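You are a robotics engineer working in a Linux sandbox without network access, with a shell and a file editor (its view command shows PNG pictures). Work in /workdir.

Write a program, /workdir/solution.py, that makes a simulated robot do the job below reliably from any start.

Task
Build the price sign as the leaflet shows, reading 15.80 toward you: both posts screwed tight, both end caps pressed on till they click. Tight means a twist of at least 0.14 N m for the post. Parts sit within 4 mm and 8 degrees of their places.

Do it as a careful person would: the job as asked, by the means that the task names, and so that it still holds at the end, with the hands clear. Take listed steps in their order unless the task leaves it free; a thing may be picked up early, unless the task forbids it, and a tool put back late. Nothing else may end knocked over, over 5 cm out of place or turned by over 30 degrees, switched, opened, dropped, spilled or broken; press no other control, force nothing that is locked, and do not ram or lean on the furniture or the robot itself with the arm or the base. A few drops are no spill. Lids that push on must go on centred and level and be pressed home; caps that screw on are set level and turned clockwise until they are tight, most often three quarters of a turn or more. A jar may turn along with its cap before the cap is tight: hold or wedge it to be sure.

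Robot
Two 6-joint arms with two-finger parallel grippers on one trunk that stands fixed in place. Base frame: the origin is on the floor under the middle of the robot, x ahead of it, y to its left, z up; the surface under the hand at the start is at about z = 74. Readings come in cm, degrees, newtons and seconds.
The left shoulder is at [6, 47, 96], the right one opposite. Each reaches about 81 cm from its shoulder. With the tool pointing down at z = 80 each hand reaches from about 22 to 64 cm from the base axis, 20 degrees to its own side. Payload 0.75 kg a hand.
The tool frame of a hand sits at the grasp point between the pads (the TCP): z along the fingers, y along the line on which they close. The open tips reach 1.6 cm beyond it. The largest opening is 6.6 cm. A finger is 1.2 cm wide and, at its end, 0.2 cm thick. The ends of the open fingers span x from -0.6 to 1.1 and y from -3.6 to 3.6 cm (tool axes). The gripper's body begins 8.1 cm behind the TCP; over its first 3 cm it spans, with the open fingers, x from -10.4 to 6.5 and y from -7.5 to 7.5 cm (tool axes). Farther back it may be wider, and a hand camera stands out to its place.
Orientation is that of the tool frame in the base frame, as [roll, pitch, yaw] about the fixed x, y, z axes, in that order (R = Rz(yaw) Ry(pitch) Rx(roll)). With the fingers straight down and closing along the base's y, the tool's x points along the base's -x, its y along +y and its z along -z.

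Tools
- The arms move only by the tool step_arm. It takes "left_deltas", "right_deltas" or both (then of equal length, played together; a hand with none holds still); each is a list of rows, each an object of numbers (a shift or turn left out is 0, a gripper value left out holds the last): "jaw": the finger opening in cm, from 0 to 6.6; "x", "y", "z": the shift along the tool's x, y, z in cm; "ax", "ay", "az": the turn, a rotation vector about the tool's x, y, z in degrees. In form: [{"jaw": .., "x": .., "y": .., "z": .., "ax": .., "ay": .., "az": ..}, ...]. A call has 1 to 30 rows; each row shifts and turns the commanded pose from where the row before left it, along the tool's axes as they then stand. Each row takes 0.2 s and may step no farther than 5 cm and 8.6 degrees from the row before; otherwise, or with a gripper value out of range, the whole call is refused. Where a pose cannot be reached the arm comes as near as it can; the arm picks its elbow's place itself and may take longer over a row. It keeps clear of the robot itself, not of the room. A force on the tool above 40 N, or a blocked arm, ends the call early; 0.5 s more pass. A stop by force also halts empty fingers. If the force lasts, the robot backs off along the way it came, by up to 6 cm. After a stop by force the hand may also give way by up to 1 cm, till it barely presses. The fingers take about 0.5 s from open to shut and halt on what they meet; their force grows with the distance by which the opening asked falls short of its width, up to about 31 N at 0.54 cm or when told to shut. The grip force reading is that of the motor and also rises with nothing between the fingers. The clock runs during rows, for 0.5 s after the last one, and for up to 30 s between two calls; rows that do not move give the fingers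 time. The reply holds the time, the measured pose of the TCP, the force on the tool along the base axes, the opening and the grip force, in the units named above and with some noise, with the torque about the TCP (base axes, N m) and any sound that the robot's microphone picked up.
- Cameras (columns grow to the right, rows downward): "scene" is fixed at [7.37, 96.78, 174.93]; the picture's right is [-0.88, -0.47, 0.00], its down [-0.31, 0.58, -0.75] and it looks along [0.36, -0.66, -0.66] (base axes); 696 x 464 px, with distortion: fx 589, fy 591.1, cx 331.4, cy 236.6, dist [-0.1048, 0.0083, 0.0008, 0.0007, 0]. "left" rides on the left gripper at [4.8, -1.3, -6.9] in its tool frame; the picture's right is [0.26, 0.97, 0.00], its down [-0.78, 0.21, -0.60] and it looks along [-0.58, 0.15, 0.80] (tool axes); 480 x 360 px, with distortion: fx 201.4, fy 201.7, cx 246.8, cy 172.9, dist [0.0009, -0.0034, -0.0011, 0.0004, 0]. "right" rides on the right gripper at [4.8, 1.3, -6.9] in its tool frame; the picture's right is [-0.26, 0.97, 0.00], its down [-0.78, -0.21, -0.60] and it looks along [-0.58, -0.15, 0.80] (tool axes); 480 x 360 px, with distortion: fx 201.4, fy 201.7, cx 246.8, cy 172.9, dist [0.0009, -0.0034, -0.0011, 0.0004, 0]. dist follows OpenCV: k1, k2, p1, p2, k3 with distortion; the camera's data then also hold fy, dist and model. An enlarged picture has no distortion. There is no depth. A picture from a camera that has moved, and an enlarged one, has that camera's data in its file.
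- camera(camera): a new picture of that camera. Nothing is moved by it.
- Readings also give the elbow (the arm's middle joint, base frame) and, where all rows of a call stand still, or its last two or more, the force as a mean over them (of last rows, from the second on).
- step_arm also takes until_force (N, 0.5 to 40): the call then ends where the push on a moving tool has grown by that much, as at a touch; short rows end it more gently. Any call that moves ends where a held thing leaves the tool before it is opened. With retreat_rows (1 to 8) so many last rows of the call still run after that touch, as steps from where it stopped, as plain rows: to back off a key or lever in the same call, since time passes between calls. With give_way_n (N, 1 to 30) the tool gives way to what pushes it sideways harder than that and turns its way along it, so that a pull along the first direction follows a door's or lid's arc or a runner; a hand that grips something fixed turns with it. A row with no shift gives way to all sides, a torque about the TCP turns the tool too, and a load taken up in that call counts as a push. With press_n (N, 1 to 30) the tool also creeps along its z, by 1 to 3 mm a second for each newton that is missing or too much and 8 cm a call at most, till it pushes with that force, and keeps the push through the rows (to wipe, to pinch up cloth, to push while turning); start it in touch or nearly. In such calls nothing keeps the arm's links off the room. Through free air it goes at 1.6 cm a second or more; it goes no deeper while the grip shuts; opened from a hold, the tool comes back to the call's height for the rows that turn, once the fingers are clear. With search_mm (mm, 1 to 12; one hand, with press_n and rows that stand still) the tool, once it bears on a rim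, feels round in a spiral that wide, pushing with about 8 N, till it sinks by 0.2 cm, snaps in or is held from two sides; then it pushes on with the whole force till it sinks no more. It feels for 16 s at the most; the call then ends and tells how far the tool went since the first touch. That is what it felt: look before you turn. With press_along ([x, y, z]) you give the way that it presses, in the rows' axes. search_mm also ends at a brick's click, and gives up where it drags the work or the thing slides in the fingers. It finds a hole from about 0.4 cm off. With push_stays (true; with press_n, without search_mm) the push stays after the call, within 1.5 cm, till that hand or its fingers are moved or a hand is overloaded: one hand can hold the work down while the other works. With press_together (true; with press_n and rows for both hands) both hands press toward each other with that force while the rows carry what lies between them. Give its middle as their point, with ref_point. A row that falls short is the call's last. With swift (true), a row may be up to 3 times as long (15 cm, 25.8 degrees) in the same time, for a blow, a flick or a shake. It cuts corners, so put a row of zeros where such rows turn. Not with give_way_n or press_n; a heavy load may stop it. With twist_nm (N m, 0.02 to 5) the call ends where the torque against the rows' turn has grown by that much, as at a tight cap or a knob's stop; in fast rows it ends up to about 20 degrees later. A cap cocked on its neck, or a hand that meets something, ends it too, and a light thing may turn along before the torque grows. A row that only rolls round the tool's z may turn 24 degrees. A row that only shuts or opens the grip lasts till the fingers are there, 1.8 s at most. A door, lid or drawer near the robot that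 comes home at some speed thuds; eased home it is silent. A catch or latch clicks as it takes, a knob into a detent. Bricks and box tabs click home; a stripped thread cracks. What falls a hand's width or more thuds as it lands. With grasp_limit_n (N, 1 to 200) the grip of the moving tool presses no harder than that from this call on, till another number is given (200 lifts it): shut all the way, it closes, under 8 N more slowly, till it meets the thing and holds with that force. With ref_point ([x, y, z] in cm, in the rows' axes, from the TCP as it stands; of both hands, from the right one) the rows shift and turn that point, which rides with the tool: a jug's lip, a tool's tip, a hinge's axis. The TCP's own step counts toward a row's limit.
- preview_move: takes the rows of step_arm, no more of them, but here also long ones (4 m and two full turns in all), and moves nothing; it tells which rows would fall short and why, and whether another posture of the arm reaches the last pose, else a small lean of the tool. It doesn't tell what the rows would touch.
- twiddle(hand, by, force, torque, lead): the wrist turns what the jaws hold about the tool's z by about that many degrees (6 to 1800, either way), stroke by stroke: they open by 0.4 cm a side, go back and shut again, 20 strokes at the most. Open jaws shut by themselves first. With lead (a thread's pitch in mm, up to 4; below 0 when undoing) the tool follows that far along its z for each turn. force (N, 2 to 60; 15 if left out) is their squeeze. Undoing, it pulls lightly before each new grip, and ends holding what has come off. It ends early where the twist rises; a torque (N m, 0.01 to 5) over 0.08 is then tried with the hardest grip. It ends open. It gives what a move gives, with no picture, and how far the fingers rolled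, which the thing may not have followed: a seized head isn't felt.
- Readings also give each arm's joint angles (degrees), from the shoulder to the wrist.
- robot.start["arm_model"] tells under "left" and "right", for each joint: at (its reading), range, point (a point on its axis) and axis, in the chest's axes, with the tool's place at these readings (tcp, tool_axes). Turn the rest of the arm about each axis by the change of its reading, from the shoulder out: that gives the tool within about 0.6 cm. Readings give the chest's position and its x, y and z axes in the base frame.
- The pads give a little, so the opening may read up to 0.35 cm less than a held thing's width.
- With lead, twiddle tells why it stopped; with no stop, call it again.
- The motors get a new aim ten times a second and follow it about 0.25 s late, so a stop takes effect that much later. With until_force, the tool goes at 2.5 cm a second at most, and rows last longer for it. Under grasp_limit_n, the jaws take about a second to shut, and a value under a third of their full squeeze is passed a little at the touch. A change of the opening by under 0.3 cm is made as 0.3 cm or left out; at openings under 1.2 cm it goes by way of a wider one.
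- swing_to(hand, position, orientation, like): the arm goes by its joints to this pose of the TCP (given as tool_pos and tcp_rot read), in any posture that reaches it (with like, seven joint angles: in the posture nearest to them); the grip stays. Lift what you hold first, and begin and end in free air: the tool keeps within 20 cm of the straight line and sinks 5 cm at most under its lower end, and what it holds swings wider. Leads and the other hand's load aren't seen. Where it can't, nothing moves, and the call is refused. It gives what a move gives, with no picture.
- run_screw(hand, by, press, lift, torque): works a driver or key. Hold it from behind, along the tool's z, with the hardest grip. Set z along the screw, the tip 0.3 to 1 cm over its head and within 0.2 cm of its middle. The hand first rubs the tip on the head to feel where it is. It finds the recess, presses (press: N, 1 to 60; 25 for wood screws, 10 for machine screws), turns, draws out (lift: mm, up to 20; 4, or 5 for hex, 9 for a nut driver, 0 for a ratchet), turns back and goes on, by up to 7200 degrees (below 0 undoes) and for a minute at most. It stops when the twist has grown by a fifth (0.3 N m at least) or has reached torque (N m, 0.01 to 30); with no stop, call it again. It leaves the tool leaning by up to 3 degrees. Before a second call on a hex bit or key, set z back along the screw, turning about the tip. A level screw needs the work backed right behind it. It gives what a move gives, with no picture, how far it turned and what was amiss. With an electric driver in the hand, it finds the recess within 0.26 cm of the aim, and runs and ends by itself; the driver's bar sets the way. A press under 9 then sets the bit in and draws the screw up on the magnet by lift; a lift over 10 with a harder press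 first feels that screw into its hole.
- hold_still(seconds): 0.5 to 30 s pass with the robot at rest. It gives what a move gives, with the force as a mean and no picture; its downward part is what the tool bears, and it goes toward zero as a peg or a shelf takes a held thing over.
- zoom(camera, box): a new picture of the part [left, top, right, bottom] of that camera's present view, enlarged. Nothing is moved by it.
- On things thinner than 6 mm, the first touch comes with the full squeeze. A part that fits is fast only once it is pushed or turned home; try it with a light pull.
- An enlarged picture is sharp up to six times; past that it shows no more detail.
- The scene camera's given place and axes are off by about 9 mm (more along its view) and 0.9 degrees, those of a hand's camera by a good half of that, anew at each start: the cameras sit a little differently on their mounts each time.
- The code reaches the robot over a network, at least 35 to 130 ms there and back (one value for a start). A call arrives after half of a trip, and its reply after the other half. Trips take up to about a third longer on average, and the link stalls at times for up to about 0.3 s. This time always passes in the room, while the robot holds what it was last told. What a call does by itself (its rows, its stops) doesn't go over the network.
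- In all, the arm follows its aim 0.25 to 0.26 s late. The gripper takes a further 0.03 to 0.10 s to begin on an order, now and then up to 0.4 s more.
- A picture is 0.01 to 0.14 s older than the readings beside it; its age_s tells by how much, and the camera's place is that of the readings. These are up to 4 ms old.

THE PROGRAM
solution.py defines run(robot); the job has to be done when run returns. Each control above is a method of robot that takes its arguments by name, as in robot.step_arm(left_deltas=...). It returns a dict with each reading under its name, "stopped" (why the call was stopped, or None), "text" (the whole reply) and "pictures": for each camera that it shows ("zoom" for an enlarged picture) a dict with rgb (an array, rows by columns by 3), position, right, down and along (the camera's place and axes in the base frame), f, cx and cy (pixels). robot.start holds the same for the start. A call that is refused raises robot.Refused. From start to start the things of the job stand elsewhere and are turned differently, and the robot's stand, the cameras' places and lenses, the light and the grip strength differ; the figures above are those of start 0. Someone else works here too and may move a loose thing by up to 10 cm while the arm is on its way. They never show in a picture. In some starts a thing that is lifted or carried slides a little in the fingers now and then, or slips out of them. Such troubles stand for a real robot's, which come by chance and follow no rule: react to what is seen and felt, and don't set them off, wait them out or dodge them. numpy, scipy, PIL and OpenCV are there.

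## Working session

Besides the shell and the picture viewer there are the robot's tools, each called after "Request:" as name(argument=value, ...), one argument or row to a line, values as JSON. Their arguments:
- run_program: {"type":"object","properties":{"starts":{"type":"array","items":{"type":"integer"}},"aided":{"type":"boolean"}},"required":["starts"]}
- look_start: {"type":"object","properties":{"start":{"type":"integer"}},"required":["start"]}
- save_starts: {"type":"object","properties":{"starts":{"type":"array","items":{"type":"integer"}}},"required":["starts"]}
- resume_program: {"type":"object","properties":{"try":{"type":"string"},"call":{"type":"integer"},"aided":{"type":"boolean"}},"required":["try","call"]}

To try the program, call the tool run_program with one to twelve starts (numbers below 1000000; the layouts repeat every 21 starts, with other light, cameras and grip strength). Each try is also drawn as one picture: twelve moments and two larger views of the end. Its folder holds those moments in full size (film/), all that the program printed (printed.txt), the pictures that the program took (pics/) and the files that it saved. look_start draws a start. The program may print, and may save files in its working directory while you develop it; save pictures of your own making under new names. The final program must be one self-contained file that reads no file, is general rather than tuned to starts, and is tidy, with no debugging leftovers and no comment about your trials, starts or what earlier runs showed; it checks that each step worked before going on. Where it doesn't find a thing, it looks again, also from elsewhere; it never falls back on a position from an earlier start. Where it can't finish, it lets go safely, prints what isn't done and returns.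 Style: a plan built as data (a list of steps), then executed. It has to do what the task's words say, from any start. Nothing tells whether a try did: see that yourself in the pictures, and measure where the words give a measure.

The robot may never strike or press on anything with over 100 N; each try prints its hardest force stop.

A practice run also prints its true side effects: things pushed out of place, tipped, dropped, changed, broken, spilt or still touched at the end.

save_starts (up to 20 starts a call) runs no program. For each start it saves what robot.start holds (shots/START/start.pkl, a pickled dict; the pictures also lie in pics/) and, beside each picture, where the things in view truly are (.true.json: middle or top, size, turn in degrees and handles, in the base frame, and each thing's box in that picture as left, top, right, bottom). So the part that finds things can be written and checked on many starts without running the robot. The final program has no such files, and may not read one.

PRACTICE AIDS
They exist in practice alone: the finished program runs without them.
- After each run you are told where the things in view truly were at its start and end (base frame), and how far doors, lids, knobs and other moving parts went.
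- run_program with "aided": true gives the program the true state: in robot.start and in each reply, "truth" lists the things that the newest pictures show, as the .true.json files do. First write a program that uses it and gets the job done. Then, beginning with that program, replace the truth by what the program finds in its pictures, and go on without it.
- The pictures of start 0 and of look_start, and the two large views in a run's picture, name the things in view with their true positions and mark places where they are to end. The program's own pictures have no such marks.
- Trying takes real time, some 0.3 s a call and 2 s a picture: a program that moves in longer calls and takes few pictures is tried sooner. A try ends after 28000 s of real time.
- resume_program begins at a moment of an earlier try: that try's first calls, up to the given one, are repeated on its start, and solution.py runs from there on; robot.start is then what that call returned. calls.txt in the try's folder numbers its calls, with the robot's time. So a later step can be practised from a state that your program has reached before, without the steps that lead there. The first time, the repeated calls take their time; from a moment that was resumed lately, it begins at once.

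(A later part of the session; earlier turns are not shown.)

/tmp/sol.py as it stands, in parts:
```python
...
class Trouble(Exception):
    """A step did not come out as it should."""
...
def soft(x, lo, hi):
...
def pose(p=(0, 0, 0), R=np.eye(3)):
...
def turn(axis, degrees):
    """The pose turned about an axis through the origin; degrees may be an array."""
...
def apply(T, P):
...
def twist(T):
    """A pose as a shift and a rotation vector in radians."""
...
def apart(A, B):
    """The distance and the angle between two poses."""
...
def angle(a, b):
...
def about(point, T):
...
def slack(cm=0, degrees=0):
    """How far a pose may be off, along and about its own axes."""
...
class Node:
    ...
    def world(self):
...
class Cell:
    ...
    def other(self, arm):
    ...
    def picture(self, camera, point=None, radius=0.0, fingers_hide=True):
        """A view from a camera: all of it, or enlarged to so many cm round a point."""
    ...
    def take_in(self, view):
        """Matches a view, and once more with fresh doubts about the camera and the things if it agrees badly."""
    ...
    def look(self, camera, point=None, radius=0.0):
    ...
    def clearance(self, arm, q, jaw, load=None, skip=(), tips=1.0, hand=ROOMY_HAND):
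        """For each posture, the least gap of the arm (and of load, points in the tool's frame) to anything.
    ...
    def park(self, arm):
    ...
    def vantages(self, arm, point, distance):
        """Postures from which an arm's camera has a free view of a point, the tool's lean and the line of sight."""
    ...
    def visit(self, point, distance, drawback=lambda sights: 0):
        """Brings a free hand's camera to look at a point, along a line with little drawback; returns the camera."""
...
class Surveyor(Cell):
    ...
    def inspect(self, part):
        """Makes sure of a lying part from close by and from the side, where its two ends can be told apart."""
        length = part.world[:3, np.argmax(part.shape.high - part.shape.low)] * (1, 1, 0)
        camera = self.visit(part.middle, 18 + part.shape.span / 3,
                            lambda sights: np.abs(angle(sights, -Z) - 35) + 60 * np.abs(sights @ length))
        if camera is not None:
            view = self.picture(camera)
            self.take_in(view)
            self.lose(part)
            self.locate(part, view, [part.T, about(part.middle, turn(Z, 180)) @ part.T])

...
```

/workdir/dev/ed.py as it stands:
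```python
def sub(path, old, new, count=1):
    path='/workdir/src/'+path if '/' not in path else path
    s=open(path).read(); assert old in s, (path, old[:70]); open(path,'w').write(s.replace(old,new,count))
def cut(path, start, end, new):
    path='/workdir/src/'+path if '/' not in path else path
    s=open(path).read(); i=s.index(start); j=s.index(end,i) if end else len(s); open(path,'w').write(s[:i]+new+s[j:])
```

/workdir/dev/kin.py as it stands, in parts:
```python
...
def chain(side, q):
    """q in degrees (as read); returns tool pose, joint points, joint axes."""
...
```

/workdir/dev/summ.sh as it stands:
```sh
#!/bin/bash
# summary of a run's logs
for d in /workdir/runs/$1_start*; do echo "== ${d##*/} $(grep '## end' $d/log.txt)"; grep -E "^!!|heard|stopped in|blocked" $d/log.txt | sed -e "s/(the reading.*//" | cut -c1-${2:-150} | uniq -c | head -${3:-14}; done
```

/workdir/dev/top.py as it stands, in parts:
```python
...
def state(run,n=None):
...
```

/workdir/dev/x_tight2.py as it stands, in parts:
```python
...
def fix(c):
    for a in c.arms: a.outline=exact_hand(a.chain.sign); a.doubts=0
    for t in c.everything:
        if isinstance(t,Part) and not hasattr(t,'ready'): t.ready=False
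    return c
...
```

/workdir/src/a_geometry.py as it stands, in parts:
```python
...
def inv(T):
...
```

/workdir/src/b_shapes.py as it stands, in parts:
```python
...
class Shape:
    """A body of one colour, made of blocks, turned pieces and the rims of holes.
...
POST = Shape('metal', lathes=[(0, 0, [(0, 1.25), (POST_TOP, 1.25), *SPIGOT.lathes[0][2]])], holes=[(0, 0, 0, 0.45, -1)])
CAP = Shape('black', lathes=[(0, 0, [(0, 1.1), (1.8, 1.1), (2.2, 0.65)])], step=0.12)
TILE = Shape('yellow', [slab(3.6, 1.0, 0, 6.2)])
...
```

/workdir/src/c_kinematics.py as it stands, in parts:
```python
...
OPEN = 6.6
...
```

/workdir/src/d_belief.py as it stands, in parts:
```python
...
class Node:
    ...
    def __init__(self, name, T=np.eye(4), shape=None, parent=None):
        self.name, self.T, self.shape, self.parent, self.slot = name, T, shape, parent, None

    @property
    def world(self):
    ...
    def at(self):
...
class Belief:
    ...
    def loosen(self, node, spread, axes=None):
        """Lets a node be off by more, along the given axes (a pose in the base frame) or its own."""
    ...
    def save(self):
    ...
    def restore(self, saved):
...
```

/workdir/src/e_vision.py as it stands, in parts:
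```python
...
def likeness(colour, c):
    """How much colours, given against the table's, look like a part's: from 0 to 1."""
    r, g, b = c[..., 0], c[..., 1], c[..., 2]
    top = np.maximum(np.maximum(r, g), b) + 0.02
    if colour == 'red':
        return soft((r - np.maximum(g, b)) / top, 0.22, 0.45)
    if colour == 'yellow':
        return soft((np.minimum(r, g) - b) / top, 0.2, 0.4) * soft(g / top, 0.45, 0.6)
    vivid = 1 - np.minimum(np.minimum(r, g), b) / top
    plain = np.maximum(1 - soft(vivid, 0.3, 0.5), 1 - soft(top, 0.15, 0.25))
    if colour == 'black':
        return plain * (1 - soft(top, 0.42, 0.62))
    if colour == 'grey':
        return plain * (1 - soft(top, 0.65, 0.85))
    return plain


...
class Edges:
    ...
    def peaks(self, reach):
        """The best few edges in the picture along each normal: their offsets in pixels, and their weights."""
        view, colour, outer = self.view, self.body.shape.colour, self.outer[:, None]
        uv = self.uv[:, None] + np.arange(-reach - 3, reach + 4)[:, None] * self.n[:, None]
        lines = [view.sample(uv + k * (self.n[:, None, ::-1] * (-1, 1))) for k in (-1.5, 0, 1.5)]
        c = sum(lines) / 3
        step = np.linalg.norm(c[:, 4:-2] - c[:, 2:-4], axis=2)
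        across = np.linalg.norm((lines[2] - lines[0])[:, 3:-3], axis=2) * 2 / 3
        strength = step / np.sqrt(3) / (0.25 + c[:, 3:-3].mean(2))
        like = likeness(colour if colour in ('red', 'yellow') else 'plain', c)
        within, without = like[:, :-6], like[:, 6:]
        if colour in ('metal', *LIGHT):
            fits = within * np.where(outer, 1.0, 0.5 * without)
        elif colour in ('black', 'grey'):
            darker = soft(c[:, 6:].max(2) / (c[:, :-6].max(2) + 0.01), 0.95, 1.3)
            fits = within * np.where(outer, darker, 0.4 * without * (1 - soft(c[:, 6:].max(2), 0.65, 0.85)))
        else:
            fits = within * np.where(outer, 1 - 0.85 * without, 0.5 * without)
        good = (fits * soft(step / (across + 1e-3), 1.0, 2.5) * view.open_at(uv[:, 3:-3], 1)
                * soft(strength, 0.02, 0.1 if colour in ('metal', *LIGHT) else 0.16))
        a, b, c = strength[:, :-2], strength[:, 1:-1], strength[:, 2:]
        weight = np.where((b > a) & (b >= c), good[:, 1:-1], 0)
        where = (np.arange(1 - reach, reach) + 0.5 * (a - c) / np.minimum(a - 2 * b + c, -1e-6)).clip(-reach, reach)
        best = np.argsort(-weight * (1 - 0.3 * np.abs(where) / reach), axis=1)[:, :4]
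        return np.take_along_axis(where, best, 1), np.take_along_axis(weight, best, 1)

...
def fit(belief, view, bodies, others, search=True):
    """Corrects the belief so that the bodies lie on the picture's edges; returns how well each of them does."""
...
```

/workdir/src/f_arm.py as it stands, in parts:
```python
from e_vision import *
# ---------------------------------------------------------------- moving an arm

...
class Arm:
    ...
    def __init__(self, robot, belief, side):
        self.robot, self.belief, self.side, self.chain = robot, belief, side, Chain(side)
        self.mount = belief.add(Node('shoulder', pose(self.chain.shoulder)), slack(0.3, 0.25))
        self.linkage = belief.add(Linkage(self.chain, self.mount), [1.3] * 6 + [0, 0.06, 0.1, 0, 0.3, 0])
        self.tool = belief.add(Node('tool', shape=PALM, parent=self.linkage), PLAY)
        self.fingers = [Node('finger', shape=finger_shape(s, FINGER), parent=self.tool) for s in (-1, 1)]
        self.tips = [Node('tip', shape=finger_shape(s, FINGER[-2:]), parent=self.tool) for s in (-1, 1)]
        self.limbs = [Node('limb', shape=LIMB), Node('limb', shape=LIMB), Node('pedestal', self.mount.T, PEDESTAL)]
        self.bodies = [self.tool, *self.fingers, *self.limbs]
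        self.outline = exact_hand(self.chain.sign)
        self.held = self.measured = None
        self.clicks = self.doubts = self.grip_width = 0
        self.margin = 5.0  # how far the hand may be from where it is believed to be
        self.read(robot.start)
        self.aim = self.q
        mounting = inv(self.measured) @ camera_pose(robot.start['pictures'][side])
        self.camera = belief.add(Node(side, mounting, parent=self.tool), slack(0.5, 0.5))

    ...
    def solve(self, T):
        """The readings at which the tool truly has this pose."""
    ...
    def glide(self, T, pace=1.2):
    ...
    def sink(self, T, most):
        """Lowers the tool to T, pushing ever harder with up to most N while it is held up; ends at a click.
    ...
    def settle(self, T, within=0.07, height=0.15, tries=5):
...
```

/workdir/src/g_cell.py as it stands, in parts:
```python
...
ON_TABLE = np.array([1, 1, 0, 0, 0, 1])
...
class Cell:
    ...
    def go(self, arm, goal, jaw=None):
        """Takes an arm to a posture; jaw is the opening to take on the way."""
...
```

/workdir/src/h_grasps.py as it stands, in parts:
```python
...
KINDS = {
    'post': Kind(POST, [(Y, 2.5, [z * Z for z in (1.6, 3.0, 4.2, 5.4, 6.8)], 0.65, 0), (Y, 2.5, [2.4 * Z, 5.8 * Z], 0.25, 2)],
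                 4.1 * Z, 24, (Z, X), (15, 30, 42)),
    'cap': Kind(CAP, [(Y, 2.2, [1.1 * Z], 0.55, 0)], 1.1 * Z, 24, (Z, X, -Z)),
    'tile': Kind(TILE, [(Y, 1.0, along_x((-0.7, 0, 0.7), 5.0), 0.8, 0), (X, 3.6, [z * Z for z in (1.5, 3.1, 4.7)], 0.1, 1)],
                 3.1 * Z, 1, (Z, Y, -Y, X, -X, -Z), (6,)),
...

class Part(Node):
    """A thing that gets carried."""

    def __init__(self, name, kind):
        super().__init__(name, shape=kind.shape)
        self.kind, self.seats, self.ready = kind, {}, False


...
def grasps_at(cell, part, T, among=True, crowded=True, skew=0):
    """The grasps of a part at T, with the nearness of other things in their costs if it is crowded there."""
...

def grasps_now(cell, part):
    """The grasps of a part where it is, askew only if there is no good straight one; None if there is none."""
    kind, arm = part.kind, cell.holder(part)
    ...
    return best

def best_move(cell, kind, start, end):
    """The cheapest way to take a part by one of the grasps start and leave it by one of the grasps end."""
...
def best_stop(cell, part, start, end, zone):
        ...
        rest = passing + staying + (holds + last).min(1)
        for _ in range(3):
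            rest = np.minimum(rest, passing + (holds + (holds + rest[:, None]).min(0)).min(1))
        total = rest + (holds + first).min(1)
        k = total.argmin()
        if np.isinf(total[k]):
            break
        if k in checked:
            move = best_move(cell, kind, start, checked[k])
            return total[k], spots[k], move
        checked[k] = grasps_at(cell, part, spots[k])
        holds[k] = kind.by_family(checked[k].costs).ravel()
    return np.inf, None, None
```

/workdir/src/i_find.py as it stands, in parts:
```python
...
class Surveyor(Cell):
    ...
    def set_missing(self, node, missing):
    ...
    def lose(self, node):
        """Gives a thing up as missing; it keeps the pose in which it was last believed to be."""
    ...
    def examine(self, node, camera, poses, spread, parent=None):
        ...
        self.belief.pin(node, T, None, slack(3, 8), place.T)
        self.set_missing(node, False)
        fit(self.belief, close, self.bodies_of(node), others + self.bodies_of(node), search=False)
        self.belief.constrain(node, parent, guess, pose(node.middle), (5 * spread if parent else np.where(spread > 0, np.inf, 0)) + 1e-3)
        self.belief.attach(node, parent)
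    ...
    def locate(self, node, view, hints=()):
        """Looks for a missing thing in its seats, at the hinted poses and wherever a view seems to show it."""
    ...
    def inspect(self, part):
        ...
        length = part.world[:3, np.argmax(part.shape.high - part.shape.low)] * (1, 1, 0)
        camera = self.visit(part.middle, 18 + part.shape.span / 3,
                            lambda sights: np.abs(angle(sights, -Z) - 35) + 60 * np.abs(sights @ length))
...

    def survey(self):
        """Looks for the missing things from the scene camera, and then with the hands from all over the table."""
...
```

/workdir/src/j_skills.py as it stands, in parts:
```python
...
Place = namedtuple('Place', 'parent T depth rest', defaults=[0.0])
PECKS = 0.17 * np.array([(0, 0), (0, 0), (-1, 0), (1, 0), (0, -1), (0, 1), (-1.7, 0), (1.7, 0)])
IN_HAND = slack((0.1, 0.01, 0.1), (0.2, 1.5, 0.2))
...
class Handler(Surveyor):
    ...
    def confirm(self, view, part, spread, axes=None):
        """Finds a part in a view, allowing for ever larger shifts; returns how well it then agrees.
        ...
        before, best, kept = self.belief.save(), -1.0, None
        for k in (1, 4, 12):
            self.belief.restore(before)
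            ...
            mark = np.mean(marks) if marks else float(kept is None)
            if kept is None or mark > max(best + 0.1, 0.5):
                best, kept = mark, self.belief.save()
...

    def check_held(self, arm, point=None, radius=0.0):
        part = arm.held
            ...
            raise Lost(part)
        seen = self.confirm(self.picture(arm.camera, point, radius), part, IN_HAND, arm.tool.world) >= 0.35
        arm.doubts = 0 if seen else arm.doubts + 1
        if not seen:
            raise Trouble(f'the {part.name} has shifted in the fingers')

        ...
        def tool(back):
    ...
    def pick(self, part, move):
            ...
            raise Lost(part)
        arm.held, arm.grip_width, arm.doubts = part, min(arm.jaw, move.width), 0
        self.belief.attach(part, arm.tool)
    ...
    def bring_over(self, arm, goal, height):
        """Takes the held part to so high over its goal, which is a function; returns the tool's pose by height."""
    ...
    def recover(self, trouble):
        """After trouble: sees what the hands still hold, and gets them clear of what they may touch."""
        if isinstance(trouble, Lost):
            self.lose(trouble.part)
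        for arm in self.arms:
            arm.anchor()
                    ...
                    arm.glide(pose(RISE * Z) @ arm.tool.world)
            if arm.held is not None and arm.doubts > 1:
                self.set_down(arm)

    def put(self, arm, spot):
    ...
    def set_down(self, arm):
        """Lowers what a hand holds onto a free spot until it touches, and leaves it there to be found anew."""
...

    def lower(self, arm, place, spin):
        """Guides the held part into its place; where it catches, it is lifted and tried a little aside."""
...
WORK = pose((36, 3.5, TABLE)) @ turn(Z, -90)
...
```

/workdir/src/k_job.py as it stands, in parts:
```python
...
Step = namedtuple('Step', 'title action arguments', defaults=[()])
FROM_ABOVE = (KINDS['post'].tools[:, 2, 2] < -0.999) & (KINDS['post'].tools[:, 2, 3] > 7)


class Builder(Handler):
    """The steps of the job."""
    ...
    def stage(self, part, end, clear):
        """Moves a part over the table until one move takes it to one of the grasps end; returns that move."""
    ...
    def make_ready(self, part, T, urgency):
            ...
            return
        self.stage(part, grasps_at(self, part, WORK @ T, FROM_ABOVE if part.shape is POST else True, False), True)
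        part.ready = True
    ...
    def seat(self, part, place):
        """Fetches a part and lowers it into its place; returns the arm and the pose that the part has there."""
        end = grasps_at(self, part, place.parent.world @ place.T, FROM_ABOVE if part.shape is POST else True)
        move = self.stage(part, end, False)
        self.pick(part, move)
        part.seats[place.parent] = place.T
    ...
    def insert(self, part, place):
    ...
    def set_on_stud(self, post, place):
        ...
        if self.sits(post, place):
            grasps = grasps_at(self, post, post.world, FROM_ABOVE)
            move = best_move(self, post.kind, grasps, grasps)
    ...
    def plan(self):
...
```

```bash
cd /workdir/dev; cat > x_end.py <<'E'
from x_tight2 import *
for run in sys.argv[1:]:
    c0=state(run,1); plan=c0.plan()
    for k,st in enumerate(plan):
        if st.title.startswith(('seat','press')) and os.path.exists(f'/workdir/runs/{run}/s{k}.pkl') and st.title.split()[-1] in('frame','rail','card','"0"','"1"'):
            c=fix(state(run,k)); part,place=c.plan()[k].arguments; T=place.parent.world@place.T
            s=grasps_now(c,part); e=grasps_at(c,part,T); m=best_move(c,part.kind,s,e)
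            E=T@m.spin@m.square
            print(run[-3:],part.name,'%.1f'%m.cost,m.arm.side,'end best %.1f'%e.costs.min(),'lean %.0f'%angle(E[:3,2],-Z),'x %.1f'%apply(m.square,TIP)[0],'q3 start %.0f end %.0f'%(m.arm.solve(part.world@m.tool)[2],m.arm.solve(E)[2]))
E
python3 x_end.py 046_start238 046_start242 046_start231 046_start248
```

```text
238 frame 1.7 right end best 0.8 lean 15 x -0.7 q3 start 109 end 61
238 tile "1" 1.2 left end best 0.6 lean 0 x 0.0 q3 start 84 end 78
238 tile "0" 2.7 left end best 0.7 lean 22 x -0.4 q3 start 64 end 53
238 rail 2.9 right end best 0.8 lean 8 x 0.1 q3 start 63 end 44
242 frame 2.0 right end best 0.7 lean 15 x -0.7 q3 start 98 end 52
242 tile "1" 1.3 left end best 0.6 lean 0 x 0.0 q3 start 70 end 83
242 tile "0" 3.3 left end best 0.8 lean 15 x -0.5 q3 start 45 end 47
242 rail 3.6 right end best 0.7 lean 30 x 0.2 q3 start 52 end 69
242 card 4.0 right end best 0.8 lean 30 x -0.5 q3 start 45 end 57
231 frame 1.2 left end best 0.7 lean 0 x -0.6 q3 start 113 end 71
231 tile "1" 1.2 left end best 0.6 lean 0 x 0.0 q3 start 78 end 83
231 tile "0" 2.5 left end best 0.8 lean 23 x 0.3 q3 start 69 end 57
231 rail 2.8 right end best 0.7 lean 15 x 0.1 q3 start 74 end 48
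231 card 4.8 right end best 0.8 lean 37 x -0.6 q3 start 40 end 68
248 frame 1.7 right end best 0.7 lean 15 x -0.7 q3 start 115 end 61
248 tile "1" 1.2 left end best 0.6 lean 0 x 0.0 q3 start 81 end 79
248 tile "0" 2.4 left end best 0.7 lean 22 x 0.3 q3 start 73 end 54
248 rail 2.0 right end best 0.8 lean 15 x 0.1 q3 start 79 end 56
248 card 3.8 right end best 0.9 lean 30 x -0.5 q3 start 41 end 68
```

```bash
cd /workdir/dev; cat > /tmp/e4.py <<'E'
import sys; sys.path.insert(0,'/workdir/dev')
from ed import *
# glossy caps
sub('b_shapes.py',"CAP = Shape('black'","CAP = Shape('glossy black'")
sub('e_vision.py',"""    if colour == 'black':
        return plain""","""    if colour == 'glossy black':  # it mirrors the colours beside it
        return np.maximum(plain * (1 - soft(top, 0.42, 0.62)), 1 - soft(top, 0.35, 0.55))
    if colour == 'black':
        return plain""")
sub('e_vision.py',"""        within, without = like[:, :-6], like[:, 6:]
""","""        if colour == 'glossy black':
            like = np.maximum(like, likeness(colour, c))
        within, without = like[:, :-6], like[:, 6:]
""")
sub('e_vision.py',"elif colour in ('black', 'grey'):","elif colour in ('black', 'glossy black', 'grey'):")
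# confirm
sub('j_skills.py',"for k in (1, 4, 12):","for k, needed in ((1, 0.0), (4, 0.55), (12, 0.68)):")
sub('j_skills.py',"mark > max(best + 0.1, 0.5):","mark > max(best + 0.1, needed):")
# troubles while holding
sub('j_skills.py','''        seen = self.confirm(self.picture(arm.camera, point, radius), part, IN_HAND, arm.tool.world) >= 0.35
        arm.doubts = 0 if seen else arm.doubts + 1
        if not seen:
''','''        if self.confirm(self.picture(arm.camera, point, radius), part, IN_HAND, arm.tool.world) < least:
''')
sub('j_skills.py',"def check_held(self, arm, point=None, radius=0.0):","def check_held(self, arm, point=None, radius=0.0, least=0.35):")
sub('j_skills.py',"arm.held, arm.grip_width, arm.doubts =","arm.held, arm.grip_width, arm.troubles =")
sub('f_arm.py',"self.doubts","self.troubles")
sub('j_skills.py','''            if arm.held is not None and arm.doubts > 1:
                self.set_down(arm)
''','''            arm.troubles += 1
            if arm.held not in (None, self.card) and arm.troubles > 2:
                self.set_down(arm)
''')
sub('j_skills.py','''gets them clear of what they may touch."""''','''gets them clear of what they may touch.

        A part that keeps giving trouble is set down to be taken anew, but not the card, which would fall flat.
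        """''')
sub('j_skills.py',"(0, 0), (0, 0), (-1, 0), (1, 0), (0, -1), (0, 1), (-1.7, 0), (1.7, 0)]","(0, 0), (0, 0), (-1, 0), (1, 0), (0, 0), (0, -1), (0, 1), (-1.7, 0), (1.7, 0)]")
cut('j_skills.py','    def lower(self, arm, place, spin):','# ------------------------------------------------','''    def watch(self, arm, place):
        """Has the other hand's camera look from the side at where the held part meets its place."""
        helper, part, goal = self.other(arm), arm.held, place.parent.world @ place.T
        along = goal[:3, 0] * np.sign(goal[:3, 0] @ (helper.chain.shoulder - goal[:3, 3]))
        point = goal[:3, 3] + place.depth * Z + max(part.shape.high[0] - 2.5, 0) * along
        q, _, sights = self.vantages(helper, point, 19)
        if not len(q):
            return
        costs = 50 * np.abs(sights @ along) - angle(sights, -Z).clip(0, 70) + self.random.uniform(0, 15, len(q))
        costs[self.clearance(helper, q, OPEN) < 2.5] = np.inf
        if np.isfinite(costs.min()):
            self.go(helper, q[costs.argmin()], OPEN)
            self.belief.loosen(arm.tool, slack(0.12, 0.3))
            self.belief.loosen(place.parent, slack(0.04, 0.1) * ON_TABLE)
            self.look(helper.camera)
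            self.confirm(self.picture(helper.camera, point, 6), part, IN_HAND, arm.tool.world)
            log('   watched from', sights[costs.argmin()], 'tool play', twist(arm.tool.T) * [1, 1, 1, 57, 57, 57])
            self.park(helper)

    def lower(self, arm, place, spin):
        """Guides the held part into its place; where it catches, it is lifted, looked at anew and tried a little aside."""
        part = arm.held

        def goal():
            return place.parent.world @ place.T @ spin

        above = self.bring_over(arm, goal, place.depth + 1.0)
        mouth, span = goal()[:3, 3] + place.depth * Z, part.shape.span
        for k, peck in enumerate(PECKS):
            aside = pose(place.parent.world[:3, :2] @ peck)
            if not peck.any():
                if k:
                    self.watch(arm, place)
                self.look(self.scene, mouth, 5 + span / 2)
                self.check_held(arm, mouth, 4 + span / 4)
                arm.settle(above(place.depth + 0.7), 0.1, 0.25, 2)
            self.check_held(arm, mouth, 4 + span / 4)
            arm.settle(aside @ above(place.depth + 0.3), 0.06, 0.2, 4)
            arm.sink(aside @ above(place.rest - 0.1), 6)
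            self.check_held(arm, least=0)
            height = part.at[2] - goal()[2, 3]
            log('   at', twist(inv(place.parent.world @ place.T) @ part.world @ inv(spin)) * [1, 1, 1, 57, 57, 57], arm.force)
            if height < max(0.7 * place.rest + 0.3 * place.depth, place.depth - 0.9):
                return
            arm.glide(pose((place.depth + 0.9 - height) * Z) @ arm.tool.world)
        raise Trouble(f'the {part.name} does not go into its place')


''')
# fine end grasps
sub('h_grasps.py','''def grasps_now(cell, part):''','''def fitting_grasps(cell, part, T, crowded=True):
    """The grasps with which a part can be fitted at T, where a stretched arm is too coarse."""
    grasps = grasps_at(cell, part, T, FROM_ABOVE if part.shape is POST else True, crowded)
    for arm, costs in zip(cell.arms, grasps.costs):
        costs += np.nan_to_num((48 / arm.solve(T @ grasps.tools)[:, 2]) ** 4)
    return grasps


def grasps_now(cell, part):''')
sub('h_grasps.py','''

class Part(Node):''','''FROM_ABOVE = (KINDS['post'].tools[:, 2, 2] < -0.999) & (KINDS['post'].tools[:, 2, 3] > 7)


class Part(Node):''')
sub('k_job.py',"FROM_ABOVE = (KINDS['post'].tools[:, 2, 2] < -0.999) & (KINDS['post'].tools[:, 2, 3] > 7)\n","")
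sub('k_job.py',"grasps_at(self, part, WORK @ T, FROM_ABOVE if part.shape is POST else True, False)","fitting_grasps(self, part, WORK @ T, crowded=False)")
sub('k_job.py','''        end = grasps_at(self, part, place.parent.world @ place.T, FROM_ABOVE if part.shape is POST else True)
        move = self.stage(part, end, False)
''','''        move = self.stage(part, fitting_grasps(self, part, place.parent.world @ place.T), False)
''')
sub('k_job.py',"grasps = grasps_at(self, post, post.world, FROM_ABOVE)","grasps = fitting_grasps(self, post, post.world)")
# inspection keeps the best finding
sub('d_belief.py',"        self.name, self.T, self.shape, self.parent, self.slot = name, T, shape, parent, None\n","        self.name, self.T, self.shape, self.parent, self.slot = name, T, shape, parent, None\n        self.mark = 0.0  # how well it agreed with the picture in which it was found\n")
sub('i_find.py',"        self.set_missing(node, False)\n        fit(","        self.set_missing(node, False)\n        node.mark = mark\n        fit(")
cut('i_find.py',"        camera = self.visit(part.middle, 18","    def survey(self)",'''        for _ in range(3):
            camera = self.visit(part.middle, 18 + part.shape.span / 3, lambda sights: (
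                np.abs(angle(sights, -Z) - 35) + 60 * np.abs(sights @ length) + self.random.uniform(0, 15, len(sights))))
            if camera is None:
                return
            view = self.picture(camera)
            self.take_in(view)
            before, earlier = self.belief.save(), part.mark
            self.lose(part)
            self.locate(part, view, [part.T, about(part.middle, turn(Z, 180)) @ part.T])
            mark = 0.0 if part in self.missing else part.mark
            if mark > 0.8 or not mark and earlier < 0.85:
                return
            if mark < earlier:
                self.belief.restore(before)
                self.set_missing(part, False)

''')
E
python3 /tmp/e4.py; sed -i 's/a.doubts=0/a.troubles=0/' x_tight2.py; python3 x_end.py 046_start238; grep -n "'black'" ../src/*.py | cut -c1-120
```

```text
238 frame 1.7 right end best 0.8 lean 15 x -0.7 q3 start 109 end 61
238 tile "1" 1.2 left end best 0.6 lean 0 x 0.0 q3 start 84 end 78
238 tile "0" 2.7 left end best 0.7 lean 22 x -0.4 q3 start 64 end 53
238 rail 2.9 right end best 0.8 lean 8 x 0.1 q3 start 63 end 44
../src/b_shapes.py:150:BASE = Shape('black', [slab(27, 10, 0, 0.25, taper=-0.25), slab(27, 10, 0.25, 1.15), slab(27, 10,
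../src/c_kinematics.py:12:PALM = Shape('black', [slab(5.2, 15.2, -9.9, -7.3, 0.3), slab(5.3, 4.8, -20, -9.9, -0.6), slab
../src/c_kinematics.py:13:LIMB = Shape('black', lathes=[(0, 0, [(-3, 4.2), (32, 4.2)])], step=2)
../src/c_kinematics.py:14:PEDESTAL = Shape('black', lathes=[(0, 0, [(-22, 9), (3, 9)])], step=2)
../src/c_kinematics.py:15:TRUNK = Shape('black', [slab(30, 40, TABLE, 150, -5)], step=5)
../src/c_kinematics.py:20:    return Shape('black', list(zip(rows, rows[1:])), step=0.08)
../src/c_kinematics.py:43:    camera = Shape('black', [slab(2.3, 2.4, -9.4, -6.9, 5.35, -1.3 * sign)])
../src/e_vision.py:19:    if colour == 'black':
../src/e_vision.py:140:        elif colour in ('black', 'glossy black', 'grey'):
```

```bash
cd /workdir/dev; python3 - <<'E'
from ed import *
sub('i_find.py',"        for _ in range(3):\n            camera = self.visit(part.middle","        for again in range(3):\n            camera = self.visit(part.middle")
sub('i_find.py',"if mark > 0.8 or not mark and earlier < 0.85:","if mark > 0.8 or not mark and (again or earlier < 0.85):")
sub('i_find.py','''where its two ends can be told apart."""''','''where its two ends can be told apart.

        After a poor view the better of the two findings is kept, and the part is looked at from elsewhere.
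        """''')
sub('/workdir/dev/summ.sh','| sed -e','| grep -v "held thing left\\|snap" | sed -e')
E
python3 -c "import drive"; python3 build.py /tmp/sol.py; cp -r ../src ../src_bak5
```

```text
2311 lines; longest 141
```

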